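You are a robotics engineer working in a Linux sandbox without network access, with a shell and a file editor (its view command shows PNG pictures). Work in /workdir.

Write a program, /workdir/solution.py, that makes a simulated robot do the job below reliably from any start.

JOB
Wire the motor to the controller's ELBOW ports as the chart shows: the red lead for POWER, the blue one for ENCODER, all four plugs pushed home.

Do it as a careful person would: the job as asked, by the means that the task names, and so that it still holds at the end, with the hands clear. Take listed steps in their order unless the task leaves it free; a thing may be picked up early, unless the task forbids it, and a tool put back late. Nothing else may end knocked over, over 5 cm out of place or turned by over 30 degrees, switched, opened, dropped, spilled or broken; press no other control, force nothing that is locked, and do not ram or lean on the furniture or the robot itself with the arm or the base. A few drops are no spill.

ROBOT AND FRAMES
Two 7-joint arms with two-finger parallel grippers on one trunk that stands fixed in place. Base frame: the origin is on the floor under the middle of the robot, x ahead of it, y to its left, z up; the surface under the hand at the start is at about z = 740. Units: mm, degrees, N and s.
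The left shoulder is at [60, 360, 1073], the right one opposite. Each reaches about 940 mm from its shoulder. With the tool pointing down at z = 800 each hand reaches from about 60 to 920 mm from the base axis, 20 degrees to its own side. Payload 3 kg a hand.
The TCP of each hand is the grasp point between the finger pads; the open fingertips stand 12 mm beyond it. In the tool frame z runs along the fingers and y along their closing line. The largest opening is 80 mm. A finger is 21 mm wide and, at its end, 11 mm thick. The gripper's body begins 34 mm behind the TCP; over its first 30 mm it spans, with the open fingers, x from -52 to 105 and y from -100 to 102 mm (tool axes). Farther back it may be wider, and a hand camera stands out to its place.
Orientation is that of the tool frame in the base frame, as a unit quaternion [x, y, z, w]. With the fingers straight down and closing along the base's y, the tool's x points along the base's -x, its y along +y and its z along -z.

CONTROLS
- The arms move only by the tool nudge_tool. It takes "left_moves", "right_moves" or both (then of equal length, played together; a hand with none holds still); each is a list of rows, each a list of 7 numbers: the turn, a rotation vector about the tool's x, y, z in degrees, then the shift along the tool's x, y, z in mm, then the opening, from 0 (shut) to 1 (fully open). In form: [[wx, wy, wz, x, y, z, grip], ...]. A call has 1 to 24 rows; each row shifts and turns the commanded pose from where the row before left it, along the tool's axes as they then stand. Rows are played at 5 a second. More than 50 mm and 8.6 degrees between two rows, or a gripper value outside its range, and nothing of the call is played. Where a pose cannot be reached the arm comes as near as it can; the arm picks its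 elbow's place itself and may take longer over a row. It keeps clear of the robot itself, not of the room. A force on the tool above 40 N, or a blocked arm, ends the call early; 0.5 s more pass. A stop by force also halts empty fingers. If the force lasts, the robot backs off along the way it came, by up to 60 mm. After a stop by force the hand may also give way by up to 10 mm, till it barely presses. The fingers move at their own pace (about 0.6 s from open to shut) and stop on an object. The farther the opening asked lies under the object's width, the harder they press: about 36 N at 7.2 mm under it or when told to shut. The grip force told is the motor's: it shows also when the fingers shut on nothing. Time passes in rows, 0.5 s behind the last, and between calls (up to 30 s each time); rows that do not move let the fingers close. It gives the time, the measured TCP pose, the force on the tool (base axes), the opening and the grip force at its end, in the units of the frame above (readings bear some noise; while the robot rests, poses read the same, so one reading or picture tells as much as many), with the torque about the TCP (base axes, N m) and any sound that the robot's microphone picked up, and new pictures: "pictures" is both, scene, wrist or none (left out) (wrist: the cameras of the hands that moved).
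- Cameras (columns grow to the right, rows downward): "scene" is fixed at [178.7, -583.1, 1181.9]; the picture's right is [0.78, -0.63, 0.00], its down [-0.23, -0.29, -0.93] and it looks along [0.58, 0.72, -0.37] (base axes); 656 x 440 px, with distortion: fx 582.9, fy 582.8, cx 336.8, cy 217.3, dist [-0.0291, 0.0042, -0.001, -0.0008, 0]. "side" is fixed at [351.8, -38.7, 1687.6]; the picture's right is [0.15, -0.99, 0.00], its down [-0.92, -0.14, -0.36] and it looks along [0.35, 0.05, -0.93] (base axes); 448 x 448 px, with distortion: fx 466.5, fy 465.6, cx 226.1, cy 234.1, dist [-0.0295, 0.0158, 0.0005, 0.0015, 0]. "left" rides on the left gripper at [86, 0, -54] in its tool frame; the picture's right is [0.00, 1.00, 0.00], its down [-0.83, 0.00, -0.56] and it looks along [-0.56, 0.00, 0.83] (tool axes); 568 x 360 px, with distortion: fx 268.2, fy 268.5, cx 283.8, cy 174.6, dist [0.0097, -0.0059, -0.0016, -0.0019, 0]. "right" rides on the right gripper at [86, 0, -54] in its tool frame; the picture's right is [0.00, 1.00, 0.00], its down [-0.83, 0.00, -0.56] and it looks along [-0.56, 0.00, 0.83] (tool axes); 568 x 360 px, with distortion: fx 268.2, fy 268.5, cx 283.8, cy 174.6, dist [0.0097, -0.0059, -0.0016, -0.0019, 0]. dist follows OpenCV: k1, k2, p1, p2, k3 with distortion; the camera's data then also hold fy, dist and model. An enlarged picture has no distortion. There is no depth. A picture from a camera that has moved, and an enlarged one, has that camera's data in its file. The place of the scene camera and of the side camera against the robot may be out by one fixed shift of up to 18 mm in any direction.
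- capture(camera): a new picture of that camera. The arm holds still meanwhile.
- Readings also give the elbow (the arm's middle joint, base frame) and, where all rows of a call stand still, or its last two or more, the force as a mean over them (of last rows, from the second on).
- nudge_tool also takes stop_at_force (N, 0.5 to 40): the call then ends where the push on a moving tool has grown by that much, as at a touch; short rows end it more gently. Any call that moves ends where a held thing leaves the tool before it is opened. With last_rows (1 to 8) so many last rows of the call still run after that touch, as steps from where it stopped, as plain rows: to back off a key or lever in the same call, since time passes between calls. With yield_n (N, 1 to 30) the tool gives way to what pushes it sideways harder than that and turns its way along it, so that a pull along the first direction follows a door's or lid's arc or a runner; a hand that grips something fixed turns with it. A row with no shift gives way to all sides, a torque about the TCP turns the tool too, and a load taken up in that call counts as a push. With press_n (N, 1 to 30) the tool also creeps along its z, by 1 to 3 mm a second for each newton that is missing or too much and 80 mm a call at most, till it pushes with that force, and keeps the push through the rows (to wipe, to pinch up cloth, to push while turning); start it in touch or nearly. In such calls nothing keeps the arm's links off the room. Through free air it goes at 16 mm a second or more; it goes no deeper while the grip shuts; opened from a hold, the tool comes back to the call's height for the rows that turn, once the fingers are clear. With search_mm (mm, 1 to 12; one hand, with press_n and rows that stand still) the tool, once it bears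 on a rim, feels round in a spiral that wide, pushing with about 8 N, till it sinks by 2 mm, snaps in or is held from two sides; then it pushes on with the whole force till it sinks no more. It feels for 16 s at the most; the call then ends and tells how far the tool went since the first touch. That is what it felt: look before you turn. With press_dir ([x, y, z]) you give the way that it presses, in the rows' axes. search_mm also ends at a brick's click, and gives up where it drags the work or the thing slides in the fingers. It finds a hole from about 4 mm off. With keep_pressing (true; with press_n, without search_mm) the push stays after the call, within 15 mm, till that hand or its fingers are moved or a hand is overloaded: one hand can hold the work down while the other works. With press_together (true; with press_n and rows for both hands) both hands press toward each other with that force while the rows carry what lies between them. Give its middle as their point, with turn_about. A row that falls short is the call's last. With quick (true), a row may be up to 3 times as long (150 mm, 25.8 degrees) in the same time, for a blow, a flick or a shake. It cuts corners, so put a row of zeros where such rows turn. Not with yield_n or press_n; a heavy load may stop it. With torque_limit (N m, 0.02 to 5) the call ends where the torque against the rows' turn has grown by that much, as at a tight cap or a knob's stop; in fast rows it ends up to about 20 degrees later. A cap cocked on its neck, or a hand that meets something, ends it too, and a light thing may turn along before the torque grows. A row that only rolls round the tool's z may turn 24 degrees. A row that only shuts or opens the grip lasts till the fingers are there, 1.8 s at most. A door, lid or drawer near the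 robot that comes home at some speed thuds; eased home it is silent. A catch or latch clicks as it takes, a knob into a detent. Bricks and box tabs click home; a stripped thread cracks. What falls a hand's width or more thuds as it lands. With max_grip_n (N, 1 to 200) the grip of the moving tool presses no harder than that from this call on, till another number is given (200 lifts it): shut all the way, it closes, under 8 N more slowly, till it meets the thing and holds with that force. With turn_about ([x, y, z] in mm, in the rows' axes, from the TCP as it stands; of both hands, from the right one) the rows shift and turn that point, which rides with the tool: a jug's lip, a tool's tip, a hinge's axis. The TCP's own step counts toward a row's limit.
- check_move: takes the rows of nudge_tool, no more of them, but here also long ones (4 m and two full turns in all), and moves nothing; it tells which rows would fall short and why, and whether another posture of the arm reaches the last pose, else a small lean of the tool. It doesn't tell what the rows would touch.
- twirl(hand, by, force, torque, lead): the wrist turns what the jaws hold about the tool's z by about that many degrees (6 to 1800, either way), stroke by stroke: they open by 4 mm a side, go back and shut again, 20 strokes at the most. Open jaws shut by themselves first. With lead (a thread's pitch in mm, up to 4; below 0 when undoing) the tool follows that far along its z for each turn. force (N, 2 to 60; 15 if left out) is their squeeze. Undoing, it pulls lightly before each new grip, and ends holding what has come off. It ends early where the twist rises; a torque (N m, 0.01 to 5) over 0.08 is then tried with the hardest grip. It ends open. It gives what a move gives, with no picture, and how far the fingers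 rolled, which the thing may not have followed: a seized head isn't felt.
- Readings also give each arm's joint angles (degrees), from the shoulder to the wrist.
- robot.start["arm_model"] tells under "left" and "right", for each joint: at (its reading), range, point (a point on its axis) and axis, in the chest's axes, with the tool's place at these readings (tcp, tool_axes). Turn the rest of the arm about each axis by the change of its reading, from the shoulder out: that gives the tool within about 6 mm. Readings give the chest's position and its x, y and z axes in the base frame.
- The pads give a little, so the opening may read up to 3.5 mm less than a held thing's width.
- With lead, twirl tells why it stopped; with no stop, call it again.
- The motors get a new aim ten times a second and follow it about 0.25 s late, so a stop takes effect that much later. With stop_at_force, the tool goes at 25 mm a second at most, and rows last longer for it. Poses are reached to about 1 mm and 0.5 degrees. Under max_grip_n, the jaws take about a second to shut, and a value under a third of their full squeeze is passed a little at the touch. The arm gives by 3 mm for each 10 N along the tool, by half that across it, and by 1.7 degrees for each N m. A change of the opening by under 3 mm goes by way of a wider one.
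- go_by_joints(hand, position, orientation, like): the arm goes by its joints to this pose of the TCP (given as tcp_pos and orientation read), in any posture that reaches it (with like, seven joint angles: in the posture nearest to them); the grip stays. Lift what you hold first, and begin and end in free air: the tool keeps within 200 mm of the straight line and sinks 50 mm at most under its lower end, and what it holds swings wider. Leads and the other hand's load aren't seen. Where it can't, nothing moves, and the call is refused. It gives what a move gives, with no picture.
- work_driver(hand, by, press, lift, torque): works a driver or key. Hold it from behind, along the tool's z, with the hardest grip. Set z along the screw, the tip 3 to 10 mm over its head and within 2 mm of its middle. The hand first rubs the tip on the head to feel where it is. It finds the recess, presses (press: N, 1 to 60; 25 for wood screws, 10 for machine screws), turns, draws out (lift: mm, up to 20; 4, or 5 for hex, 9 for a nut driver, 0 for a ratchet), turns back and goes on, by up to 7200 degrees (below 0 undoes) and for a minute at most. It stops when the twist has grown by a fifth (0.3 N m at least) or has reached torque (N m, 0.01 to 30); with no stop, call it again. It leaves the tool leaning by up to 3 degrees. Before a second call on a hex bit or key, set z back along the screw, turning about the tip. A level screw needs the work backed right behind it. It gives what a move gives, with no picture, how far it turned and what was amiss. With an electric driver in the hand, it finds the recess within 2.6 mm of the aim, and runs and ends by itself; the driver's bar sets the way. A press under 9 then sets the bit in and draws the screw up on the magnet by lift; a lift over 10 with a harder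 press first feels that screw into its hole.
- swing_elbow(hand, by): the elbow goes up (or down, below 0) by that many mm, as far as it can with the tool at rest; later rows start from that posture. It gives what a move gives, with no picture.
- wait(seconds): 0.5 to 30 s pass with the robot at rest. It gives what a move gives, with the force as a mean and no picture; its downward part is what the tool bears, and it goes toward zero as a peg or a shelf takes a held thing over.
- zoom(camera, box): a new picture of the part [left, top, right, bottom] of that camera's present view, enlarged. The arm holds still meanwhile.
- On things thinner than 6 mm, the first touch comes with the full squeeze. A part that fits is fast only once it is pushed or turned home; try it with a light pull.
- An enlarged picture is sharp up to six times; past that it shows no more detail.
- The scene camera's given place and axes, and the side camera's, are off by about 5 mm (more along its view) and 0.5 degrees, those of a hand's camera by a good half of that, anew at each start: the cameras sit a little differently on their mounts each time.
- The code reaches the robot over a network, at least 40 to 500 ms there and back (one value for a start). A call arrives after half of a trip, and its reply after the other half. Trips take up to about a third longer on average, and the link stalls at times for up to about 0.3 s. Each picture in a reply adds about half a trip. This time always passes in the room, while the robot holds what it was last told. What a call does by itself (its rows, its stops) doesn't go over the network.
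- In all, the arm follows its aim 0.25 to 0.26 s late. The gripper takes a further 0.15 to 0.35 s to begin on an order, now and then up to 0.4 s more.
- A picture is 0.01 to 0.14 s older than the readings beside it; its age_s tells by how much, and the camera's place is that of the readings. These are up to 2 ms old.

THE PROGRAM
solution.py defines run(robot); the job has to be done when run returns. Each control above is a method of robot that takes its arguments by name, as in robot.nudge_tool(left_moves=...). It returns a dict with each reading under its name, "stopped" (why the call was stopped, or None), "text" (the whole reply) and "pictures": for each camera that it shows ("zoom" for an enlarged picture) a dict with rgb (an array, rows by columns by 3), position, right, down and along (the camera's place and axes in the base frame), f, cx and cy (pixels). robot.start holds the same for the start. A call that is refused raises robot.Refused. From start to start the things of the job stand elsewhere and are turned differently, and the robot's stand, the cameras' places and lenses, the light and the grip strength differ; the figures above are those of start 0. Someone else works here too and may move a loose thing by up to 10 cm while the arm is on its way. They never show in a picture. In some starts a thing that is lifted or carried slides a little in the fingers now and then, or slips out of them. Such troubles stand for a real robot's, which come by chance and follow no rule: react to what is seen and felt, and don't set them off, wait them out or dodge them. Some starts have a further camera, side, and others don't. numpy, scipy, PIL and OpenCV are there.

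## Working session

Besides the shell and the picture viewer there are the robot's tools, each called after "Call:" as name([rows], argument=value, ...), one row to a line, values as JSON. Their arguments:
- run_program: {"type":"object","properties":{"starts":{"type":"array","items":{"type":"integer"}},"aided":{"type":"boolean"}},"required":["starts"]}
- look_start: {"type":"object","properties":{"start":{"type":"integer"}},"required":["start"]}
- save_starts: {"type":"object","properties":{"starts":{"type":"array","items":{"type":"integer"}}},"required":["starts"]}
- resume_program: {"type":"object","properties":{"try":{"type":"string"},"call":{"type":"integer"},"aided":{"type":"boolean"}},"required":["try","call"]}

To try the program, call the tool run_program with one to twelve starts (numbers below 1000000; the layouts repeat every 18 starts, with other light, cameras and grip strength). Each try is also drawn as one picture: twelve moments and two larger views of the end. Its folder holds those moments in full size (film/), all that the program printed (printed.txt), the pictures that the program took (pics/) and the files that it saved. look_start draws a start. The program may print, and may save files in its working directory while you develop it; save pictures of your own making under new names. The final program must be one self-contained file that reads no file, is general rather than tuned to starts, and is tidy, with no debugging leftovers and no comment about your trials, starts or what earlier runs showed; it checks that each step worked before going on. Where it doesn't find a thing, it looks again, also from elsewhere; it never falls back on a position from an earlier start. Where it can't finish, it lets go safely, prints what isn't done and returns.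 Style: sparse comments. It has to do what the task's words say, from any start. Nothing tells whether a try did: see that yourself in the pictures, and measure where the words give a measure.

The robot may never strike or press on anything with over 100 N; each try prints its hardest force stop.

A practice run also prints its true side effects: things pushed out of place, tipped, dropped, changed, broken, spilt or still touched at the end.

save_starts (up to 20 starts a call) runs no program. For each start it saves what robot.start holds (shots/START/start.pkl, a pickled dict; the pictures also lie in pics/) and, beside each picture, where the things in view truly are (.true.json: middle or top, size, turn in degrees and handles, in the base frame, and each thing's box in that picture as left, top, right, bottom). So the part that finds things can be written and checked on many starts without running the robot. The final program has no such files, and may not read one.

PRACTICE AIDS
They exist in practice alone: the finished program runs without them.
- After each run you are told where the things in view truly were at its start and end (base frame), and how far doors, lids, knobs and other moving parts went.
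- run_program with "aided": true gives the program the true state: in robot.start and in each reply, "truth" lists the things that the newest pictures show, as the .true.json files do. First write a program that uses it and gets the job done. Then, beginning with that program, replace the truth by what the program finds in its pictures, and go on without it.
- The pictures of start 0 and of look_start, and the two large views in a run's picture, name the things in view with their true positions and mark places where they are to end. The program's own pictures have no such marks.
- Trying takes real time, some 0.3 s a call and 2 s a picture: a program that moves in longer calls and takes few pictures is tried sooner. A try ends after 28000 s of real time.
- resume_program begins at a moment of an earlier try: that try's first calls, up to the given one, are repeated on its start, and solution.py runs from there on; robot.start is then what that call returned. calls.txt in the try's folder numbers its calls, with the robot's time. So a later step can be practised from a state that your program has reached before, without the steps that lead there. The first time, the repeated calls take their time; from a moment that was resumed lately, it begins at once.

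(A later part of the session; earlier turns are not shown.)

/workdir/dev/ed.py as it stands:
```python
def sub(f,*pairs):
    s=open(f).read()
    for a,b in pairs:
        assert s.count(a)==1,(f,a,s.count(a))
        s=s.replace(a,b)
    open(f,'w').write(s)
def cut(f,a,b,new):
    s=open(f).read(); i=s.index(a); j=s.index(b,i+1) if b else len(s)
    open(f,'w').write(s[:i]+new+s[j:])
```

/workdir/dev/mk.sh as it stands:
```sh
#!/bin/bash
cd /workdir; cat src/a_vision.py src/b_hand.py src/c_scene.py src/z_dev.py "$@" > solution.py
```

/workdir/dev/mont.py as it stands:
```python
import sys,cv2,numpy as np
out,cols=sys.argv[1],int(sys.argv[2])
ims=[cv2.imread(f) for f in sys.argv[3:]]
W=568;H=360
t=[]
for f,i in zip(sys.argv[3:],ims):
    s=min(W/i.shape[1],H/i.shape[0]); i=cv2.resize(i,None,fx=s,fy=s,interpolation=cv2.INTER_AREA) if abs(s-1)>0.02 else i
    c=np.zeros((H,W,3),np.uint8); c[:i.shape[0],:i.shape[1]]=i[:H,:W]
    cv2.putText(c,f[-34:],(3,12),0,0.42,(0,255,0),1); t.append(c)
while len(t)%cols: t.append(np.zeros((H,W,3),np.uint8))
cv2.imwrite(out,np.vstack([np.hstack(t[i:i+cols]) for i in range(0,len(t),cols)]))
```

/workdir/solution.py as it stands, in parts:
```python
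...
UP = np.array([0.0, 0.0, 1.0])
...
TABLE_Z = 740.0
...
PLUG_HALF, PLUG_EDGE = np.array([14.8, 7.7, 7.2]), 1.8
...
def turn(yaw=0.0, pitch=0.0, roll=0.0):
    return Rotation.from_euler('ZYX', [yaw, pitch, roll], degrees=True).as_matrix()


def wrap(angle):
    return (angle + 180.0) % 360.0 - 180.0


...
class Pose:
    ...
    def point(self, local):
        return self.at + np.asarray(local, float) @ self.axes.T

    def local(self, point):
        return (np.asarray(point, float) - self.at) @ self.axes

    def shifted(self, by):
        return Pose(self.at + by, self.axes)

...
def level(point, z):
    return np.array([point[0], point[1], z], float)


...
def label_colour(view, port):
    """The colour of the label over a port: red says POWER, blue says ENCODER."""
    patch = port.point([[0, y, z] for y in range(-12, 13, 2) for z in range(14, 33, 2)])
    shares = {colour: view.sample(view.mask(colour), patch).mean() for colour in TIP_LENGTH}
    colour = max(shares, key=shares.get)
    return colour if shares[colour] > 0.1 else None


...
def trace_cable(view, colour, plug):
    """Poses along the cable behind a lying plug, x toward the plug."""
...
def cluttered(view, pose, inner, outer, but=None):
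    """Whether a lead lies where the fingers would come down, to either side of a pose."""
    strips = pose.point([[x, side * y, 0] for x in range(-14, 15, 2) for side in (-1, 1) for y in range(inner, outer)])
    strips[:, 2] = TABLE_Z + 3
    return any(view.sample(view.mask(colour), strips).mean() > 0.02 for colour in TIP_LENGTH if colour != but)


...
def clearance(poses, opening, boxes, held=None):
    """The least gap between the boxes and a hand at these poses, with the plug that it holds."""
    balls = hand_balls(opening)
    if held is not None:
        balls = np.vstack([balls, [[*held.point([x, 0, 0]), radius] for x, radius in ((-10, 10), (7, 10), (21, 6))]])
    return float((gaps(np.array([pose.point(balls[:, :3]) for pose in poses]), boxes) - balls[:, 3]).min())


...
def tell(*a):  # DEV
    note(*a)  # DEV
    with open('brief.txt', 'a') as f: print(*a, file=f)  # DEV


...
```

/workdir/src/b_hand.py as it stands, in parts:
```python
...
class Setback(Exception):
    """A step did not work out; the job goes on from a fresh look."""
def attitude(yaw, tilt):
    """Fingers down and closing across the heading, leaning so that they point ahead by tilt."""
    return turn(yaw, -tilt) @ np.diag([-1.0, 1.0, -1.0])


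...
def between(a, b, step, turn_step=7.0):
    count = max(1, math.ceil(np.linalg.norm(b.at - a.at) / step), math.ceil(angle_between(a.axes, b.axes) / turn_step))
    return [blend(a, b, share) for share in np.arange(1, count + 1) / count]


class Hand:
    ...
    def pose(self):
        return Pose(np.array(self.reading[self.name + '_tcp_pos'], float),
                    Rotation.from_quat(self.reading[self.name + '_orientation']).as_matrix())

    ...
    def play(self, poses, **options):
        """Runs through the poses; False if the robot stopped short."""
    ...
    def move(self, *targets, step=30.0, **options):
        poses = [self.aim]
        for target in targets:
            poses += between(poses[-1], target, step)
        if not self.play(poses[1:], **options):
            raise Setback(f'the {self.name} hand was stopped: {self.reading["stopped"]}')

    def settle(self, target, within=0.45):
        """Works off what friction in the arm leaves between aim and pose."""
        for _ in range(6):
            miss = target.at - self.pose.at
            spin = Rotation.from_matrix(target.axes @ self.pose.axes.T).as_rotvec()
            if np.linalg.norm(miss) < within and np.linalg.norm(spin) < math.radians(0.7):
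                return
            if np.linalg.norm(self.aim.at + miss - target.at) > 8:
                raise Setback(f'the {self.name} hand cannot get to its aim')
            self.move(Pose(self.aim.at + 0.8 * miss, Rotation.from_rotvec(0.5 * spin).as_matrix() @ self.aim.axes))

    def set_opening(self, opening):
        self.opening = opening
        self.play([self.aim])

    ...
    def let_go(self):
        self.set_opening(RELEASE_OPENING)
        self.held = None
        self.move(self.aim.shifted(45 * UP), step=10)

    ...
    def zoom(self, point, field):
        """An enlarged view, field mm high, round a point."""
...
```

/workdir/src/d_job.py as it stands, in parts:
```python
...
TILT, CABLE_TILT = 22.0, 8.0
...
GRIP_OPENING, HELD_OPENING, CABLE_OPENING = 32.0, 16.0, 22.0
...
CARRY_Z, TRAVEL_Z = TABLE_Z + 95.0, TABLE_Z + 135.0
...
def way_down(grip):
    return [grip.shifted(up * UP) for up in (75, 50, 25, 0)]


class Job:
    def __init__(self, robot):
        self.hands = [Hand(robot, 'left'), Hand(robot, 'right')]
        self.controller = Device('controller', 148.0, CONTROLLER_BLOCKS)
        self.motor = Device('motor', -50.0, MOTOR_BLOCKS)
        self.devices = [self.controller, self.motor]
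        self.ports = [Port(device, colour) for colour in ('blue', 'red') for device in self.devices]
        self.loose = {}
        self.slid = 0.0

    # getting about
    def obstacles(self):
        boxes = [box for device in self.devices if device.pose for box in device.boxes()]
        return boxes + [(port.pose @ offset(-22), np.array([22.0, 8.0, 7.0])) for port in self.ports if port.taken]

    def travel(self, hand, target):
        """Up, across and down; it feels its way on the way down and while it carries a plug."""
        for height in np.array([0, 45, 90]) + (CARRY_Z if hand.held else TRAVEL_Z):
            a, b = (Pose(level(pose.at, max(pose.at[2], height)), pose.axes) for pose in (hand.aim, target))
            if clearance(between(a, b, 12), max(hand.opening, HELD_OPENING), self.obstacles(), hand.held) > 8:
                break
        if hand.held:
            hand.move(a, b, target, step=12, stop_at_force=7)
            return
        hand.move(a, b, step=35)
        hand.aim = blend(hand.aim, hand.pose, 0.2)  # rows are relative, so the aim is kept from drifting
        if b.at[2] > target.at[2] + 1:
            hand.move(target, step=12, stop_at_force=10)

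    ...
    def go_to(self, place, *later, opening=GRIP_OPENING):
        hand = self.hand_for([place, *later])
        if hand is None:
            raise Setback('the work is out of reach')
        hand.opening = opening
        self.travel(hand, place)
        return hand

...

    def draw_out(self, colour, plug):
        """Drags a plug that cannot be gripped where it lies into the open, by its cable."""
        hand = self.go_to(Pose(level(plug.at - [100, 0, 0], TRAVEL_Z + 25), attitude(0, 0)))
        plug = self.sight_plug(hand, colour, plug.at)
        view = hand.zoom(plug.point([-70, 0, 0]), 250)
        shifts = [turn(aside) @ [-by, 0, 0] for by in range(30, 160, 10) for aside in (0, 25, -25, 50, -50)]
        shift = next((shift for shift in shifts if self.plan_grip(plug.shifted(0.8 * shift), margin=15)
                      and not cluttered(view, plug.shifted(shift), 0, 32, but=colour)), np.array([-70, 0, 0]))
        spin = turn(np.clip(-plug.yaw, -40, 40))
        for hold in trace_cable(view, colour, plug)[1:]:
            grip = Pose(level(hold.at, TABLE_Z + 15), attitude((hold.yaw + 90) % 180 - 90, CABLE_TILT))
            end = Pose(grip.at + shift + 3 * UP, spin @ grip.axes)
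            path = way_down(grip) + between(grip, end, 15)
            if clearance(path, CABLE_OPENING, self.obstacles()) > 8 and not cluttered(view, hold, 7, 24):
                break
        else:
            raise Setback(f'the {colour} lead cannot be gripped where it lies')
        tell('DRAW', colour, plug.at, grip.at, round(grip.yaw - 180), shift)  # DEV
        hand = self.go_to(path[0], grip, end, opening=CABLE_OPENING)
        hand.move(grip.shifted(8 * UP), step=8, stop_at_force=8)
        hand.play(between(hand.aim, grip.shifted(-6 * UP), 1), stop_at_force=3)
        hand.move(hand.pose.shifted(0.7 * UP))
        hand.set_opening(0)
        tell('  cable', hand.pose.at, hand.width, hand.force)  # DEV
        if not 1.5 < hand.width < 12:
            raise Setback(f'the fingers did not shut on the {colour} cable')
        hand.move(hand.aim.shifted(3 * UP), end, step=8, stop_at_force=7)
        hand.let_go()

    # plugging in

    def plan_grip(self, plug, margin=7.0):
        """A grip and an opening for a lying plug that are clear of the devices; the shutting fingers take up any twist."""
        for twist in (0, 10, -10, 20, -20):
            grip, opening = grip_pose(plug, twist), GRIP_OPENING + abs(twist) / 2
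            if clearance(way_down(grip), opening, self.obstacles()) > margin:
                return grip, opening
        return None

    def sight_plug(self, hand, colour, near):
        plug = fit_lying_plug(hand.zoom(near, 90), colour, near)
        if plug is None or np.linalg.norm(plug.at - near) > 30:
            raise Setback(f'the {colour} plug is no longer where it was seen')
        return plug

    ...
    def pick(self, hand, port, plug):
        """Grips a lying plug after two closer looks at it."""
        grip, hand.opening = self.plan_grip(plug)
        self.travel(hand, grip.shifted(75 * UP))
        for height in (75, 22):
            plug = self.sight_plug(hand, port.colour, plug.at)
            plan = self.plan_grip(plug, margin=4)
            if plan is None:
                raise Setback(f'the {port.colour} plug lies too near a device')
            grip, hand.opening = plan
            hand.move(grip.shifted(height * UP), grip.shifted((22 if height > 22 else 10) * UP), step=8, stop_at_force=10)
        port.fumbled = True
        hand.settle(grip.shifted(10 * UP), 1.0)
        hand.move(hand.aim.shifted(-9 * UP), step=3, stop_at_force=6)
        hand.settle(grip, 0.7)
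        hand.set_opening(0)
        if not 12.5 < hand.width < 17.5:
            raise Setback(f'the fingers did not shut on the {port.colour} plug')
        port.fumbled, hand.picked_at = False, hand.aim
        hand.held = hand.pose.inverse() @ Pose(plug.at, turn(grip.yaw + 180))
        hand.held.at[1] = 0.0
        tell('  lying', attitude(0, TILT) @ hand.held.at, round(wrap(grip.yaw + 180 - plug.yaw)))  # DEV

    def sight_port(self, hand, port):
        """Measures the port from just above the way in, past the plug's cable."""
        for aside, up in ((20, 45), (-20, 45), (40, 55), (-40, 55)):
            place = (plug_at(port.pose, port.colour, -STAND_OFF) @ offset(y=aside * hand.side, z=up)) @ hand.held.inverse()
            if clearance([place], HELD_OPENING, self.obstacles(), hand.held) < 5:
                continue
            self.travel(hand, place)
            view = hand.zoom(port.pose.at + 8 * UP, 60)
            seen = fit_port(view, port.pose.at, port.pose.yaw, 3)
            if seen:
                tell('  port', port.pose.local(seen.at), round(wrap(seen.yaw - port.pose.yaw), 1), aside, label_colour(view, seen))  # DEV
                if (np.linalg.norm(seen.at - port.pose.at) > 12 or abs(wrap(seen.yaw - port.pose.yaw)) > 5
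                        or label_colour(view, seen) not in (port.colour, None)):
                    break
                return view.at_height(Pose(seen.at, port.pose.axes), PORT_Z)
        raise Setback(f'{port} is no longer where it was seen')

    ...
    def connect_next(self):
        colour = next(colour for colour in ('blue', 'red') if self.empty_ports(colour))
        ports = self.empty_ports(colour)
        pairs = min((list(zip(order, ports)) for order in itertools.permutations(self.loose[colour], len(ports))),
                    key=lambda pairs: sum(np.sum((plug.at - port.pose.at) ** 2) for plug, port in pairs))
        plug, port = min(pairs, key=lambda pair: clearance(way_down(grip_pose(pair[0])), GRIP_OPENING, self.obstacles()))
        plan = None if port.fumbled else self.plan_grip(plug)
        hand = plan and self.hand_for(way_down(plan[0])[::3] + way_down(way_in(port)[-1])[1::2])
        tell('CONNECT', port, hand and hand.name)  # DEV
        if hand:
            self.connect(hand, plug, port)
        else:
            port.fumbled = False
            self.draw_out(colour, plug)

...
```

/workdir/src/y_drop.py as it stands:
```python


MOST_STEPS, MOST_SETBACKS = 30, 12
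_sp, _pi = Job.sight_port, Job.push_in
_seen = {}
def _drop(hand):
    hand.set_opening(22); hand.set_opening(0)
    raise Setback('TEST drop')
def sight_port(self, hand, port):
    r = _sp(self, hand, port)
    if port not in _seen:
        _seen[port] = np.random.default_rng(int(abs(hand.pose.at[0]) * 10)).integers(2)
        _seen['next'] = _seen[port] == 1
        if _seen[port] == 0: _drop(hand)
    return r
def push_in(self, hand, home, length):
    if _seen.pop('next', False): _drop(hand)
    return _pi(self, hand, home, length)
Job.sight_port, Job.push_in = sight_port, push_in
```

```bash
cd /workdir && cat src/a_vision.py
```

```text
"""Wires the elbow motor to the controller: blue lead for ENCODER, red lead for POWER.

The hand cameras find the yellow ELBOW ports and the plugs by fitting their outlines. Each plug
is picked from above, measured in the fingers, lined up with its port and pushed home.
"""
import itertools
import math
from dataclasses import dataclass

import cv2
import numpy as np
from scipy import ndimage
from scipy.optimize import least_squares
from scipy.spatial.transform import Rotation

UP = np.array([0.0, 0.0, 1.0])

# Sizes in mm. A plug's frame has x toward its tip and z up.
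TABLE_Z = 740.0
PORT_Z = TABLE_Z + 40.0
PORT_HALF, PORT_CORNER, PORT_RIM = 12.0, 2.9, 1.1
PLUG_HALF, PLUG_EDGE = np.array([14.8, 7.7, 7.2]), 1.8
LYING_Z = TABLE_Z + PLUG_HALF[2]
TIP_LENGTH = {'red': 9.0, 'blue': 12.0}
FULL_OPENING, RELEASE_OPENING = 80.0, 32.0


def turn(yaw=0.0, pitch=0.0, roll=0.0):
    return Rotation.from_euler('ZYX', [yaw, pitch, roll], degrees=True).as_matrix()


def wrap(angle):
    return (angle + 180.0) % 360.0 - 180.0


def angle_between(a, b):
    return math.degrees(Rotation.from_matrix(a.T @ b).magnitude())


def unit(v):
    return v / (np.linalg.norm(v, axis=-1, keepdims=True) + 1e-12)


@dataclass
class Pose:
    at: np.ndarray
    axes: np.ndarray

    def __matmul__(self, other):
        return Pose(self.at + self.axes @ other.at, self.axes @ other.axes)

    def inverse(self):
        return Pose(-self.axes.T @ self.at, self.axes.T)

    def point(self, local):
        return self.at + np.asarray(local, float) @ self.axes.T

    def local(self, point):
        return (np.asarray(point, float) - self.at) @ self.axes

    def shifted(self, by):
        return Pose(self.at + by, self.axes)

    @property
    def yaw(self):
        return math.degrees(math.atan2(self.axes[1, 0], self.axes[0, 0]))

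    @property
    def pitch(self):
        return -math.degrees(math.asin(np.clip(self.axes[2, 0], -1, 1)))


def offset(x=0.0, y=0.0, z=0.0, yaw=0.0):
    return Pose(np.array([x, y, z], float), turn(yaw))


def level(point, z):
    return np.array([point[0], point[1], z], float)


# ---------------------------------------------------------------- pictures

class View:
    def __init__(self, picture):
        self.rgb = cv2.GaussianBlur(picture['rgb'].astype(np.float32), (0, 0), 0.6)
        self.height, self.width = self.rgb.shape[:2]
        self.eye = np.array(picture['position'], float)
        self.axes = np.stack([unit(np.array(picture[k], float)) for k in ('right', 'down', 'along')], 1)
        self.focal = np.array([picture['f'], picture.get('fy', picture['f'])], float)
        self.centre = np.array([picture['cx'], picture['cy']], float)
        dist = picture.get('dist')
        self.dist = np.zeros(5) if dist is None else np.array(dist, float)

    def project(self, points):
        local = (np.asarray(points, float) - self.eye) @ self.axes
        x, y = (np.clip(local[..., i] / np.maximum(local[..., 2], 1.0), -3, 3) for i in (0, 1))
        k1, k2, p1, p2 = self.dist[:4]
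        r2 = np.minimum(x * x + y * y, 3.0)
        gain = 1 + k1 * r2 + k2 * r2 * r2
        bent = np.stack([x * gain + 2 * p1 * x * y + p2 * (r2 + 2 * x * x),
                         y * gain + 2 * p2 * x * y + p1 * (r2 + 2 * y * y)], -1)
        return bent * self.focal + self.centre

    def rays(self, pixels):
        flat = (np.asarray(pixels, float).reshape(-1, 1, 2) - self.centre) / self.focal
        flat = cv2.undistortPoints(flat, np.eye(3), self.dist)[:, 0]
        return unit(np.c_[flat, np.ones(len(flat))] @ self.axes.T)

    def on_plane(self, rays, point, normal):
        return self.eye + rays * (((point - self.eye) @ normal) / (rays @ normal))[:, None]

    def at_height(self, pose, z):
        """A pose slid along the line of sight to a known height."""
        return Pose(self.on_plane(unit(pose.at - self.eye)[None], UP * z, UP)[0], pose.axes)

    def scale(self, point):
        """Pixels per mm at a point."""
        return self.focal[0] / max((point - self.eye) @ self.axes[:, 2], 1.0)

    def shows(self, points, margin=0.0):
        uv = self.project(points)
        return np.all((uv >= margin) & (uv <= np.array([self.width, self.height]) - 1 - margin), axis=-1)

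    def sample(self, image, points):
        uv = self.project(points)
        return ndimage.map_coordinates(image.astype(np.float32), [uv[..., 1], uv[..., 0]], order=1)

    def mask(self, colour):
        r, g, b = np.moveaxis(self.rgb, 2, 0)
        if colour == 'red':
            return (r - np.maximum(g, b) > 0.3 * r + 6) & (g - b < 0.25 * r)
        if colour == 'blue':
            return (b - r > 0.3 * b + 8) & (b - g > 0.16 * b + 4)
        return (np.minimum(r, g) - b > 0.3 * r + 8) & (g > 0.62 * r) & (g < 1.15 * r)

    def hull(self, pixels):
        mask = np.zeros((self.height, self.width), np.uint8)
        return cv2.fillConvexPoly(mask, cv2.convexHull(np.ascontiguousarray(pixels, np.int32)), 1) > 0

    def outline(self, mask, skip=None, reach=4.0, most=300):
        """Rays through the outer edge of a blob, placed to a fraction of a pixel."""
        contours, _ = cv2.findContours(mask.astype(np.uint8), cv2.RETR_EXTERNAL, cv2.CHAIN_APPROX_NONE)
        points = max(contours, key=len)[:, 0].astype(float)
        tangent = unit(ndimage.gaussian_filter1d(points, 2.5, axis=0, order=1, mode='wrap'))
        normal = np.stack([-tangent[:, 1], tangent[:, 0]], 1)
        inside = np.all((points > reach) & (points < np.array([self.width, self.height]) - 1 - reach), axis=1)
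        if skip is not None:
            inside &= ~skip[points[:, 1].astype(int), points[:, 0].astype(int)]
        stride = 1 + inside.sum() // most
        points, normal = points[inside][::stride], normal[inside][::stride]
        if len(points) < 12:
            return None
        steps = np.linspace(-reach, reach, 33)
        uv = (points[:, None] + steps[None, :, None] * normal[:, None]).astype(np.float32)
        profile = cv2.remap(self.rgb, uv[..., 0], uv[..., 1], cv2.INTER_LINEAR)
        near, far = profile[:, :3].mean(1, keepdims=True), profile[:, -3:].mean(1, keepdims=True)
        share = ((profile - far) * (near - far)).sum(2) / (((near - far) ** 2).sum(2) + 1e-6)
        edge = -reach + (steps[1] - steps[0]) * (np.clip(share, 0, 1).sum(1) - 0.5)
        return self.rays(points + edge[:, None] * normal)


def blobs(mask, least):
    labels, count = ndimage.label(mask)
    sizes = np.bincount(labels.ravel())
    return [labels == i for i in range(1, count + 1) if sizes[i] >= least]


def robust_fit(misses, start, spreads, scales):
    """Reweighted least squares from coarse to fine; spreads say how far each value may leave its start."""
    start = np.array(start, float)
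    x, prior = start.copy(), 1.0 / np.array(spreads, float) ** 2
    for scale in scales:
        for _ in range(12):
            e = misses(x)
            jacobian = np.stack([(misses(x + d) - e) / 1e-3 for d in np.eye(len(x)) * 1e-3], 1)
            weighted = jacobian.T / (scale ** 2 + e ** 2)
            step = np.linalg.solve(weighted @ jacobian + np.diag(prior + 1e-2), -weighted @ e - prior * (x - start))
            x += step * min(1.0, 10.0 / (np.abs(step).max() + 1e-9))
            if np.abs(step).max() < 0.03 * scale:
                break
    return x


# ---------------------------------------------------------------- ports

def square_misses(view, rays, pose):
    local = pose.local(view.on_plane(rays, pose.at, pose.axes[:, 0]))[:, 1:]
    d = np.abs(local) - PORT_HALF + PORT_CORNER
    return np.linalg.norm(np.maximum(d, 0), axis=1) + np.minimum(d.max(1), 0) - PORT_CORNER, local


def yellow_spots(view):
    """Rough places of the yellow patches that have a port's size."""
    level = view.rgb[..., :2].sum(2) * view.mask('yellow')
    spots = []
    for blob in blobs(level > 0.68 * ndimage.maximum_filter(level, 7), 20):
        rays = view.rays(np.argwhere(blob)[:, ::-1])
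        if rays[:, 2].max() > -0.1:
            continue
        at = view.on_plane(unit(rays.mean(0))[None], UP * PORT_Z, UP)[0]
        ahead = unit((at - view.eye) * [1, 1, 0])
        patch = view.on_plane(rays, at, ahead) - at
        if 7 < np.ptp(patch @ np.cross(UP, ahead)) < 34 and 14 < np.ptp(patch[:, 2]) < 40:
            spots.append(at)
    return spots


def yellow_patches(view, near, yaw):
    """Filled outlines of the yellow patches nearest to a place; pieces that a cable cuts apart come first, as one."""
    face = Pose(near, turn(yaw))

    def distance(pixels):
        return np.abs(face.local(view.on_plane(view.rays(pixels.mean(0)), near, face.axes[:, 0]))).max()

    pieces = sorted((np.argwhere(blob)[:, ::-1] for blob in blobs(view.mask('yellow'), 20 * view.scale(near) ** 2)), key=distance)
    close = [piece for piece in pieces if distance(piece) < PORT_HALF + 2]
    for pixels in ([np.vstack(close)] if len(close) > 1 else []) + pieces[:3]:
        if len(pixels) > 70 * view.scale(near) ** 2:
            yield view.hull(pixels), (pixels.min(0) + pixels.max(0)) / 2


def fit_port(view, near, yaw, yaw_spread=30.0):
    """The pose, x inward, of the yellow square nearest to a place, or None. A lead may hide part of it."""
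    scale = view.scale(near)
    leads = cv2.dilate((view.mask('red') | view.mask('blue')).astype(np.uint8), np.ones((9, 9))) > 0
    for patch, middle in yellow_patches(view, near, yaw):
        rays = view.outline(patch, skip=leads)
        if rays is None:
            continue
        start = view.eye + view.rays(middle)[0] * np.linalg.norm(near - view.eye)
        x = robust_fit(lambda x: square_misses(view, rays, Pose(x[:3], turn(*x[3:])))[0], [*start, yaw, 0, 0],
                       [30, 30, 30, yaw_spread, 0.15, 0.15], (3.0, 0.6, 0.6 / scale + 0.05))
        misses, local = square_misses(view, rays, Pose(x[:3], turn(*x[3:])))
        good = np.abs(misses) < 0.15 + 0.7 / scale
        sectors = np.unique(np.arctan2(local[good, 0], local[good, 1]) // (math.pi / 12))
        if len(sectors) >= 9 and good.mean() > (0.6 if len(sectors) >= 14 else 0.72) and abs(x[2] - PORT_Z) < 14:
            return Pose(x[:3], turn(x[3]))
    return None


def label_colour(view, port):
    """The colour of the label over a port: red says POWER, blue says ENCODER."""
    patch = port.point([[0, y, z] for y in range(-12, 13, 2) for z in range(14, 33, 2)])
    shares = {colour: view.sample(view.mask(colour), patch).mean() for colour in TIP_LENGTH}
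    colour = max(shares, key=shares.get)
    return colour if shares[colour] > 0.1 else None


# ---------------------------------------------------------------- plugs

def box_misses(view, rays, pose):
    """By how far each ray passes outside the plug's rounded body."""
    rays, eye = rays @ pose.axes, pose.local(view.eye)
    u = unit(np.cross(rays, [0.31, 0.91, 0.27]))
    fan = np.linspace(0, math.pi, 14, endpoint=False)[None, :, None]
    normals = np.concatenate([unit(np.cross(rays[:, None], np.eye(3)[None])),
                              np.cos(fan) * u[:, None] + np.sin(fan) * np.cross(rays, u)[:, None]], 1)
    return (np.abs(normals @ eye) - np.abs(normals) @ (PLUG_HALF - PLUG_EDGE)).max(1) - PLUG_EDGE


def body_outline(view, mask, near):
    """Rays round the thick part of a lead nearest to a place, its plug, and the ray through its middle."""
    scale = view.scale(near)
    mask = cv2.morphologyEx(mask.astype(np.uint8), cv2.MORPH_CLOSE, np.ones((3, 3))) > 0
    for hole in blobs(ndimage.binary_fill_holes(mask) & ~mask, 1):
        if hole.sum() < 60 * scale ** 2:
            mask |= hole
    cores = blobs(ndimage.distance_transform_edt(mask) > 5.0 * scale, 4 * scale ** 2)
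    if not cores:
        return None, None
    middles = [np.argwhere(core).mean(0)[::-1] for core in cores]
    best = int(np.argmin([np.linalg.norm(middle - view.project(near)) for middle in middles]))
    body = mask & (ndimage.distance_transform_edt(~cores[best]) < 9.0 * scale)
    return view.outline(max(blobs(body, 1), key=np.sum)), view.rays(middles[best])


def fit_body(view, rays, start, spreads):
    """Fits the body's pose to an outline; returns it with the share of the outline that it explains."""
    scale = view.scale(start.at)

    def pose(x):
        return start @ Pose(x[:3], turn(*x[3:]))

    x = robust_fit(lambda x: box_misses(view, rays, pose(x)), np.zeros(6),
                   spreads, (1.5, 0.4, 0.6 / scale + 0.05))
    return pose(x), float(np.mean(np.abs(box_misses(view, rays, pose(x))) < 0.15 + 0.7 / scale))


def plug_spots(view, colour):
    """Rough places on the table where a lead's colour shows in a patch thicker than its cable."""
    cell = 1.5
    table = np.stack(np.meshgrid(np.arange(380, 1050, cell), np.arange(-540, 540, cell), LYING_Z, indexing='ij'), -1)[:, :, 0]
    thickness = cell * ndimage.distance_transform_edt(view.sample(view.mask(colour), table) > 0.5)
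    return [table[core].mean(0) for core in blobs(thickness > 6, 8) if core.sum() * cell ** 2 < 1500]


def fit_lying_plug(view, colour, near):
    """The pose of the plug that lies nearest to a place, or None."""
    mask = view.mask(colour)
    rays, middle = body_outline(view, mask, near)
    if rays is None:
        return None
    start = view.on_plane(middle, UP * LYING_Z, UP)[0]
    fits = [fit_body(view, rays, Pose(start, turn(yaw)), [30, 30, 1.5, 100, 0.7, 0.5]) for yaw in (0, 45, 90, 135)]
    pose, share = max(fits, key=lambda fit: fit[1])
    fan = np.array([[x, y, 0] for x in range(18, 46) for y in range(-10, 11)], float)
    ahead, behind = (np.mean(view.sample(mask, points) * (box_misses(view, unit(points - view.eye), pose) > 1.5))
                     for points in (pose.point(fan), pose.point(-fan)))
    note('    lying', colour, pose.at, round(pose.yaw), round(share, 2), round(ahead, 2), round(behind, 2))  # DEV
    if share < 0.5 or abs(pose.at[2] - LYING_Z) > 12 or max(ahead, behind) < 0.04:
        return None
    return view.at_height(Pose(pose.at, turn(pose.yaw + (180 if ahead > behind else 0))), LYING_Z)


def fit_held_plug(view, colour, expected, pads):
    """The pose of the plug between the fingers, or None. Its top shines at this angle and keeps only a tint."""
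    grey = np.array([np.median(view.sample(view.rgb[..., i], pads)) for i in range(3)])
    r, g, b = np.moveaxis(np.log((view.rgb + 6) / (grey + 6)), 2, 0)
    tint = b - np.maximum(r, g) if colour == 'blue' else r - g - np.maximum(g - b, 0) / 2
    lane = view.hull(view.project(expected.point(list(itertools.product((-15, 22), (-7, 7), (4, 13))))))
    top = ndimage.binary_opening((tint > 0.05) & (r + g + b > 0.7) & lane, iterations=4)
    rays, _ = body_outline(view, view.mask(colour) | top, expected.at)
    if rays is None:
        return None
    fits = [fit_body(view, rays, expected @ Pose(np.zeros(3), turn(0, pitch)), [10, 10, 10, 0.15, 30, 0.15])
            for pitch in (0, -12)]
    pose, share = max(fits, key=lambda fit: fit[1])
    note('    held share', round(share, 2))  # DEV
    return pose if share > 0.55 else None


def trace_cable(view, colour, plug):
    """Poses along the cable behind a lying plug, x toward the plug."""
    mask, poses = view.mask(colour), [Pose(level(plug.point([-26, 0, 0]), TABLE_Z + 4), plug.axes)]
    probe, bends = [[-x, 0, 0] for x in range(3, 13)], np.arange(-45, 46, 3)
    for _ in range(28):
        cover = np.array([view.sample(mask, (poses[-1] @ offset(yaw=bend)).point(probe)).mean() for bend in bends])
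        if cover.max() < 0.45:
            break
        best = np.mean(bends[cover > 0.95 * cover.max()])
        poses.append(poses[-1] @ offset(yaw=best) @ offset(-7))
    return poses[1:]


def cluttered(view, pose, inner, outer, but=None):
    """Whether a lead lies where the fingers would come down, to either side of a pose."""
    strips = pose.point([[x, side * y, 0] for x in range(-14, 15, 2) for side in (-1, 1) for y in range(inner, outer)])
    strips[:, 2] = TABLE_Z + 3
    return any(view.sample(view.mask(colour), strips).mean() > 0.02 for colour in TIP_LENGTH if colour != but)


def shows_plug(view, colour, port):
    return view.sample(view.mask(colour), port.point([[x, y, 3] for x in range(-30, -16) for y in (-4, 0, 4)])).mean() > 0.5


def seat_gap(view, colour, port):
    """How far the body of the plug in a port stands off the port's rim, or None."""
    rays, _ = body_outline(view, view.mask(colour), port.point([-PLUG_HALF[0], 0, 0]))
    if rays is None:
        return None

    def misses(x):
        return box_misses(view, rays, port @ Pose(np.array([0, x[1], 0]), turn(*x[2:])) @ offset(-PLUG_HALF[0] - PORT_RIM - x[0]))

    fits = [robust_fit(misses, [out, 0, 0, 0], [10, 0.5, 2, 1], (1.5, 0.4, 0.15)) for out in (0, 5)]
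    x = max(fits, key=lambda x: np.mean(np.abs(misses(x)) < 0.3))
    note('    seat', x, round(np.mean(np.abs(misses(x)) < 0.3), 2))  # DEV
    return x[0] if np.mean(np.abs(misses(x)) < 0.3) > 0.45 else None
```

```bash
cd /workdir && ls runs | tail -20; cat runs/019_start3/brief.txt | cut -c1-220 | grep -v "push\|held" | head -90
```

```text
017_start7
017_start8
018_start1801
018_start1803
018_start1808
018_start1813
018_start1814
018_start1815
018_start1816
018_start5400
018_start5402
018_start5404
018_start5407
018_start5410
019_start1
019_start11
019_start12
019_start15
019_start2
019_start3
controller [808.1 143.5 780. ] 1.1 False False
motor [ 871.3 -104.2  780. ] -19.6 False False
  red [662.4 215.7 747.2] 4
  red [ 688.6 -204.3  747.2] 4
  blue [658.4  72.8 747.2] 19
  blue [ 721.1 -126.2  747.2] 19
mount [-0.4 -3.2 -0.1] [ 3.2  1.  -2.5] [743.7 216.6 780.1] 6 [1.6 0.9 0.2 1.  0.2 0.2] 1.6
mount [ 1.1 -0.3 -1. ] [ 1.6  0.5 -3.8] [ 813.9 -104.7  780. ] 6 [ 1.3  1.  -0.4  0.9  0.2 -0. ] 1.3
controller [804.4 142.9 780. ] 0.5 False False
motor [ 878.5 -102.2  780. ] -20.2 False False
  red [659.9 215.5 747.2] 4
  red [ 691.5 -203.4  747.2] 4
  blue [654.8  73.9 747.2] 19
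  blue [ 724.9 -124.5  747.2] 19
room -21.3
slide from [  56. -179.   43.]
touch 8.3
slid 80.6 of 90.0 [ -0.9 -16.6  -3. ]
slid 89.3 of 90.0 [  1.1 -17.4  -4.7]
controller [805.3 231.6 780. ] -1.3 False False
motor [ 878.4 -102.   780. ] -20.0 False False
  red [659.7 215.4 747.2] 4
  red [ 691.5 -203.3  747.2] 4
  blue [654.7  73.9 747.2] 18
  blue [ 724.9 -124.5  747.2] 19
room 13.0
CONNECT the motor's ENCODER port right
  lying [ 8.2  0.  -9. ] 0
  port [0.3 0.2 0.1] 0.6 20 blue
SETBACK TEST drop
controller [805.2 231.5 780. ] -1.3 False False
motor [ 879.2 -102.   780. ] -20.0 False False
  red [659.6 215.3 747.2] 4
  red [ 691.9 -203.4  747.2] 4
  blue [655.4  75.1 747.2] 20
  blue [779.  -35.1 747.2] 53
room 13.0
CONNECT the motor's ENCODER port None
DRAW blue [779.  -35.2 747.2] [733.  -82.2 755. ] -340 [-50.   0.   0.]
  cable [734.2 -80.9 753.5] 3.0 [0.1 0.  0.2]
controller [804.9 231.5 780. ] -1.4 False False
motor [ 878.4 -101.9  780. ] -20.1 False False
  red [659.4 215.3 747.2] 4
  red [ 691.4 -203.1  747.2] 4
  blue [654.5  83.6 747.2] -3
  blue [744.5 -82.  747.2] 13
room 12.7
CONNECT the motor's ENCODER port right
  lying [ 7.9  0.  -9.5] 0
  port [0.5 0.1 0. ] 0.8 20 blue
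controller [805.  231.5 780. ] -1.4 False False
motor [ 878.9 -101.9  780. ] -20.2 False True
  red [659.5 215.4 747.2] 4
  red [ 691.4 -203.2  747.2] 4
  blue [662.7 165.2 747.2] 36
gap the motor's ENCODER port 0.5 [-0.3  0.2  1.1]
room 60.7
CONNECT the controller's ENCODER port left
  lying [ 7.8  0.  -9.2] 0
  port [-75.1   9.6  10.9] -0.0 20 blue
SETBACK the controller's ENCODER port is no longer where it was seen
controller [805.5 231.8 780. ] -1.4 False False
motor [ 879. -102.  780.] -20.2 False True
  red [659.9 215.7 747.2] 4
  red [ 691.6 -203.3  747.2] 4
  blue [659.7 166.3 747.2] 24
room 61.1
CONNECT the controller's ENCODER port left
  lying [ 7.5  0.  -9.2] 0
  port [-74.1   9.8  10.7] 0.0 20 blue
SETBACK the controller's ENCODER port is no longer where it was seen
controller [805.4 231.8 780. ] -1.4 False False
motor [ 878.9 -101.9  780. ] -20.1 False True
  red [659.8 215.6 747.2] 4
  red [ 691.5 -203.2  747.2] 4
  blue [658.6 167.1 747.2] 22
room 61.2
CONNECT the controller's ENCODER port left
  lying [ 7.9  0.  -9.3] 0
  port [-75.3   8.9  11.2] 0.1 20 blue
SETBACK the controller's ENCODER port is no longer where it was seen
controller [805.6 231.8 780. ] -1.3 False False
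motor [ 878.6 -102.2  780. ] -20.2 False True
  red [659.9 215.6 747.2] 4
  red [ 691.3 -203.4  747.2] 4
  blue [658.9 167.3 747.2] 22
room 61.2
CONNECT the controller's ENCODER port left
  lying [ 8.2  0.  -8.9] 0
  port [-75.2   8.9  10.8] -0.1 20 blue
```

```bash
cd /workdir && cat runs/019_start3/brief.txt | cut -c1-220 | grep -v "push\|held" | tail -n +91 | grep -v "^controller\|^motor\|^room" | head -90; ls runs/019_start3 | grep -v "^z"; ls runs/019_start3/film
```

```text
SETBACK the controller's ENCODER port is no longer where it was seen
  red [660.  215.7 747.2] 4
  red [ 691.8 -203.3  747.2] 4
  blue [659.4 166.9 747.2] 20
CONNECT the controller's ENCODER port left
  lying [ 8.3  0.  -9.5] 0
  port [11.7 -2.1 -4.2] 0.1 20 blue
SETBACK the controller's ENCODER port is no longer where it was seen
  red [659.8 215.6 747.2] 4
  red [ 691.4 -203.3  747.2] 4
  blue [659.6 167.3 747.2] 20
CONNECT the controller's ENCODER port left
  lying [ 7.9  0.  -9.7] 0
  port [-1.8  0.7  0.8] 0.3 20 blue
SETBACK TEST drop
  red [659.9 215.5 747.2] 4
  red [ 691.4 -203.2  747.2] 4
  blue [717.  150.1 747.2] -25
CONNECT the controller's ENCODER port left
  lying [ 9.5  0.  -9.7] 20
  port [-75.    9.3  11.3] 0.2 20 blue
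SETBACK the controller's ENCODER port is no longer where it was seen
  red [659.6 215.5 747.2] 4
  red [ 691.5 -203.   747.2] 4
  blue [717.9 160.7 747.2] -29
CONNECT the controller's ENCODER port None
DRAW blue [717.6 160.8 747.2] [681.4 173.4 755. ] -344 [-30.   0.   0.]
  cable [680.9 173.9 753.4] 3.0 [-0.2 -1.   0.3]
  red [659.8 215.4 747.2] 4
  red [ 691.8 -203.4  747.2] 4
  blue [687.4 190.8 747.2] 21
CONNECT the controller's ENCODER port left
SETBACK the left hand was stopped: stopped in row 3 (left hand): the force on the tool changed by as much as was asked; the commanded pose now lies on the row's line, as far along as the tool got
  red [659.4 215.5 747.2] 4
  red [ 691.8 -203.3  747.2] 4
  blue [687.1 191.  747.2] 21
CONNECT the controller's ENCODER port left
SETBACK the left hand was stopped: stopped in row 3 (left hand): the force on the tool changed by as much as was asked; the commanded pose now lies on the row's line, as far along as the tool got
  red [659.9 215.5 747.2] 4
  red [ 691.5 -203.3  747.2] 4
  blue [687.5 190.9 747.2] 21
CONNECT the controller's ENCODER port left
SETBACK the left hand cannot get to its aim
  red [659.6 215.5 747.2] 4
  red [ 691.4 -203.5  747.2] 4
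  blue [687.1 191.  747.2] 21
CONNECT the controller's ENCODER port None
SETBACK the blue lead cannot be gripped where it lies
brief.txt
calls.txt
film
film.png
log.txt
pics
printed.txt
solution.py
00_0s.png
01_34s.png
02_62s.png
03_102s.png
04_150s.png
05_189s.png
06_273s.png
07_343s.png
08_484s.png
09_668s.png
10_744s.png
11_831s.png
```

View /workdir/runs/019_start3/film.png

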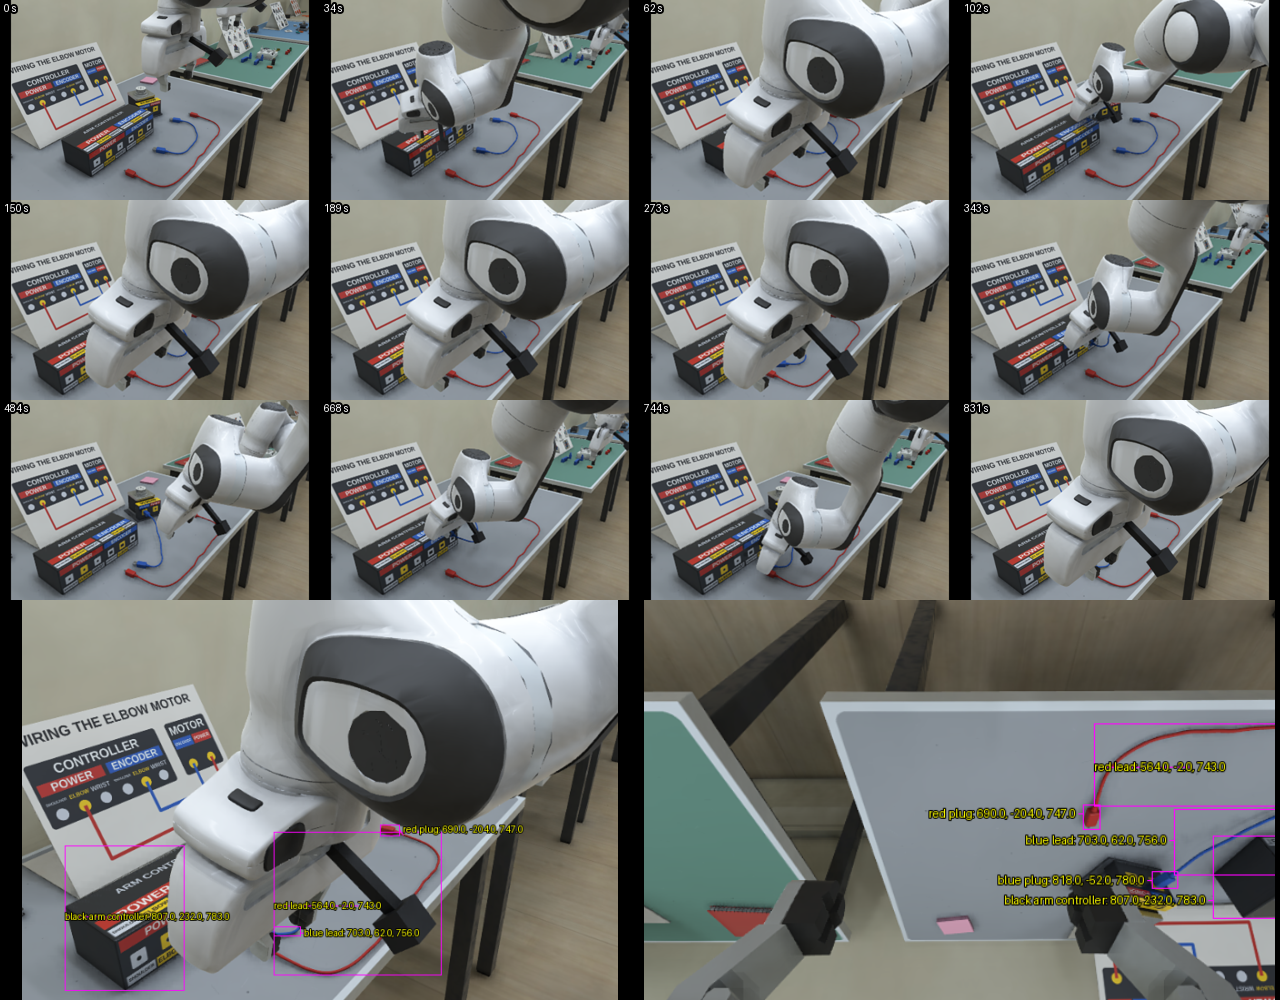

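```bash
cd /workdir && tail -150 runs/019_start3/log.txt | cut -c1-170 | grep -n "picture\|CONNECT\|SETBACK" | tail -30; grep -n "SETBACK the left" runs/019_start3/log.txt | cut -c1-60
```

```text
60:    picture 158
63:    picture 159
66:    picture 160
69:    picture 161
74:CONNECT the controller's ENCODER port left
77:    picture 162
80:    picture 163
83:SETBACK the left hand was stopped: stopped in row 3 (left hand): the force on the tool changed by as much as was asked; the commanded pose now lies on the row's line, as 
87:    picture 164
89:    picture 165
92:    picture 166
94:    picture 167
97:    picture 168
100:    picture 169
103:    picture 170
108:CONNECT the controller's ENCODER port left
111:    picture 171
114:    picture 172
119:SETBACK the left hand cannot get to its aim
123:    picture 173
125:    picture 174
128:    picture 175
130:    picture 176
133:    picture 177
136:    picture 178
139:    picture 179
143:CONNECT the controller's ENCODER port None
146:    picture 180
148:    picture 181
149:SETBACK the blue lead cannot be gripped where it lies
701:SETBACK the left hand was stopped: stopped in row 3 (lef
735:SETBACK the left hand was stopped: stopped in row 3 (lef
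771:SETBACK the left hand cannot get to its aim
```

```bash
cd /workdir && python3 dev/mont.py v/m.png 2 runs/019_start3/z171.jpg runs/019_start3/z172.jpg runs/019_start3/z180.jpg runs/019_start3/z181.jpg; sed -n 690,702p runs/019_start3/log.txt | cut -c1-150;  sed -n 762,772p runs/019_start3/log.txt | cut -c1-150
```

```text
room 60.7
    730.9 right [ 450. -400. 1000.] [-0.7  1.8  0.2] [-0.5 -0.6 -0.2] 79.9 
CONNECT the controller's ENCODER port left
    734.0 left [679.9 188.  875. ] [ 2.6  1.  -1.6] [ 0.   0.5 -1.4] 31.8 
    736.5 left [679.9 188.  831.4] [0.9 0.8 0.3] [ 0.3 -0.2  0.2] 31.8 
    picture 153
    lying blue [686.7 191.3 747.7] 21 0.8 0.0 0.21
    740.7 left [679.7 188.6 778.4] [ 1.6  0.  -0.6] [-0.1 -0.2  0.9] 31.8 
    picture 154
    lying blue [686.6 191.3 747.5] 21 0.79 0.0 0.16
    743.6 left [679.8 188.7 766.4] [ 1.4 -0.3  2.9] [-0.6 -0.3  0.9] 32.3 stopped in row 3 (left hand): the force on the tool changed by as much as wa
SETBACK the left hand was stopped: stopped in row 3 (left hand): the force on the tool changed by as much as was asked; the commanded pose now lies on
    746.0 left [681.2 188.4 875. ] [-0.2 -0.2  1. ] [ 0.  -0.2 -0.3] 32.0 
    796.1 left [680.  188.1 831.4] [1.2 0.1 0.4] [ 0.8  0.3 -0.1] 32.4 
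    picture 171
    lying blue [686.6 191.3 747.7] 21 0.8 0.0 0.2
    800.4 left [679.6 188.6 778.4] [ 0.8 -0.2  0.2] [-0.1 -0.6  0.1] 32.4 
    picture 172
    lying blue [686.8 191.2 747.8] 21 0.79 0.0 0.15
    803.2 left [680.5 188.8 766.4] [0.2 0.4 3.3] [-1.4 -0.1  5.5] 32.5 
    804.2 left [680.4 188.5 763.8] [0.2 0.5 5.7] [-2.9 -0.1 10.5] 32.4 
    805.2 left [680.3 188.4 761.3] [0.5 0.4 8.1] [-4.3  2.1 15.1] 32.9 
SETBACK the left hand cannot get to its aim
    807.5 left [680.3 188.4 875. ] [0.6 0.6 0.1] [ 0.3  0.5 -0.1] 32.0 
```

View /workdir/v/m.png

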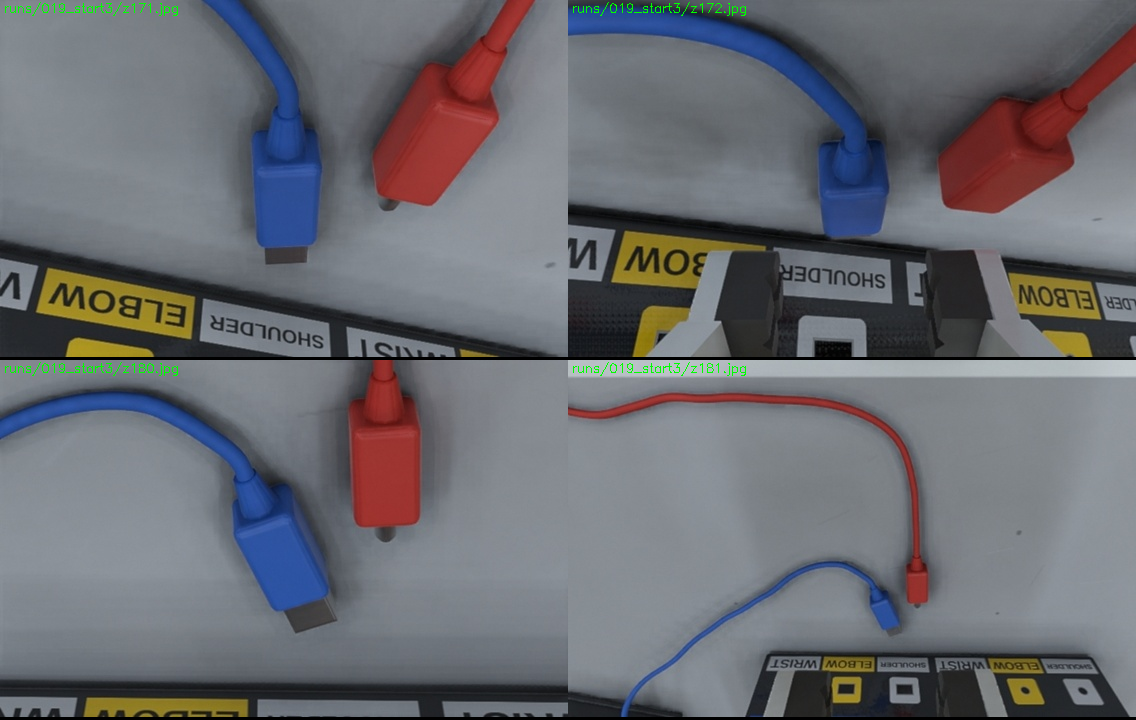

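```bash
cd /workdir && grep -h "^  port" runs/017_*/brief.txt runs/018_*/brief.txt | awk '{print $(NF-1)}' | sort | uniq -c
cat > /tmp/e.py <<'EOF'
import sys; sys.path.insert(0,'dev')
from ed import sub, cut
f='src/d_job.py'
cut(f,'    def draw_out(self, colour, plug):','    # plugging in','''    def plan_drag(self, view, colour, plug):
        """A grip on a lying plug's cable, its opening, and where to take it so that the plug comes into the open."""
        shifts = [turn(aside) @ [-by, 0, 0] for by in range(30, 160, 10) for aside in (0, 25, -25, 50, -50)]
        shift = next((shift for shift in shifts if self.plan_grip(plug.shifted(0.8 * shift), margin=15)
                      and not cluttered(view, plug.shifted(shift), 0, 32, but=colour)), np.array([-70, 0, 0]))
        spin = turn(np.clip(-plug.yaw, -40, 40))
        holds = [hold for hold in trace_cable(view, colour, plug)[1:]
                 if all(np.linalg.norm(hold.at - missed) > 15 for missed in self.missed_holds)]
        for hold in sorted(holds, key=lambda hold: cluttered(view, hold, 7, 24)):
            for twist in (0, 25, -25, 45, -45):
                grip = Pose(level(hold.at, TABLE_Z + 15), attitude((hold.yaw + twist + 90) % 180 - 90, CABLE_TILT))
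                end, opening = Pose(grip.at + shift + 3 * UP, spin @ grip.axes), CABLE_OPENING + abs(twist) / 3
                if (clearance(way_down(grip) + between(grip, end, 15), opening, self.obstacles()) > 8
                        and clearance([grip], opening, self.loose_boxes()) > 1):
                    return grip, opening, end
        raise Setback(f'the {colour} lead cannot be gripped where it lies')

    def draw_out(self, colour, plug):
        """Drags a plug that cannot be gripped where it lies into the open, by its cable."""
        hand = self.go_to(Pose(level(plug.at - [100, 0, 0], TRAVEL_Z + 25), attitude(0, 0)))
        plug = self.sight_plug(hand, colour, plug.at)
        grip, opening, end = self.plan_drag(hand.zoom(plug.point([-70, 0, 0]), 250), colour, plug)
        tell('DRAW', colour, plug.at, grip.at, round(wrap(grip.yaw - 180)), opening, end.at - grip.at)  # DEV
        self.missed_holds.append(level(grip.at, TABLE_Z + 4))
        hand = self.go_to(way_down(grip)[0], grip, end, opening=opening)
        hand.move(grip.shifted(8 * UP), step=8, stop_at_force=8)
        hand.play(between(hand.aim, grip.shifted(-6 * UP), 1), stop_at_force=3)
        hand.move(hand.pose.shifted(0.7 * UP))
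        hand.set_opening(0)
        tell('  cable', hand.pose.at, hand.width, hand.force)  # DEV
        if not 1.5 < hand.width < 12:
            raise Setback(f'the fingers did not shut on the {colour} cable')
        hand.move(hand.aim.shifted(3 * UP), end, step=8, stop_at_force=7)
        self.missed_holds.clear()
        hand.let_go()

''')
sub(f,
("        self.slid = 0.0\n", "        self.missed_holds = []\n        self.slid = 0.0\n"),
("""    def travel(self, hand, target):""","""    def loose_boxes(self):
        return [(plug, PLUG_HALF) for plugs in self.loose.values() for plug in plugs]

    def travel(self, hand, target):"""),
("""that are clear of the devices; the shutting fingers take up any twist.""","""that are clear of other things; the shutting fingers take up any twist."""),
("""            if clearance(way_down(grip), opening, self.obstacles()) > margin:
""","""            if (clearance(way_down(grip), opening, self.obstacles()) > margin
                    and clearance([grip], opening, self.loose_boxes()) > margin - 5):
"""),
("""lies too near a device')
            grip, hand.opening = plan
""","""lies too near something')
            grip, hand.opening = plan
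"""),
("""            plug = self.sight_plug(hand, port.colour, plug.at)
            plan = self.plan_grip(plug, margin=4)
""","""            plug = self.sight_plug(hand, port.colour, plug.at)
            port.fumbled, plan = True, self.plan_grip(plug, margin=4)
"""),
("""        port.fumbled = True
        hand.settle""","""        hand.settle"""),
("""            if seen:
                tell('  port', port.pose.local(seen.at), round(wrap(seen.yaw - port.pose.yaw), 1), aside, label_colour(view, seen))  # DEV
                if (np.linalg.norm(seen.at - port.pose.at) > 12 or abs(wrap(seen.yaw - port.pose.yaw)) > 5
                        or label_colour(view, seen) not in (port.colour, None)):
                    break
                return""","""            seen and tell('  port', port.pose.local(seen.at), round(wrap(seen.yaw - port.pose.yaw), 1), aside, label_colour(view, seen))  # DEV
            if (seen and np.linalg.norm(seen.at - port.pose.at) < 12 and abs(wrap(seen.yaw - port.pose.yaw)) < 5
                    and label_colour(view, seen) in (port.colour, None)):
                return"""),
("""        plan = None if port.fumbled""","""        self.loose[colour] = [other for other in self.loose[colour] if other is not plug]
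        plan = None if port.fumbled"""),
)
sub('src/b_hand.py',
("""            if np.linalg.norm(self.aim.at + miss - target.at) > 8:
""","""            if np.linalg.norm(self.aim.at + miss - target.at) > 8 or np.linalg.norm(self.force) > 7:
"""))
EOF
python3 /tmp/e.py && dev/mk.sh src/d_job.py src/y_drop.py && python3 -m py_compile solution.py && echo ok
```

```text
     12 -20
     76 20
ok
```

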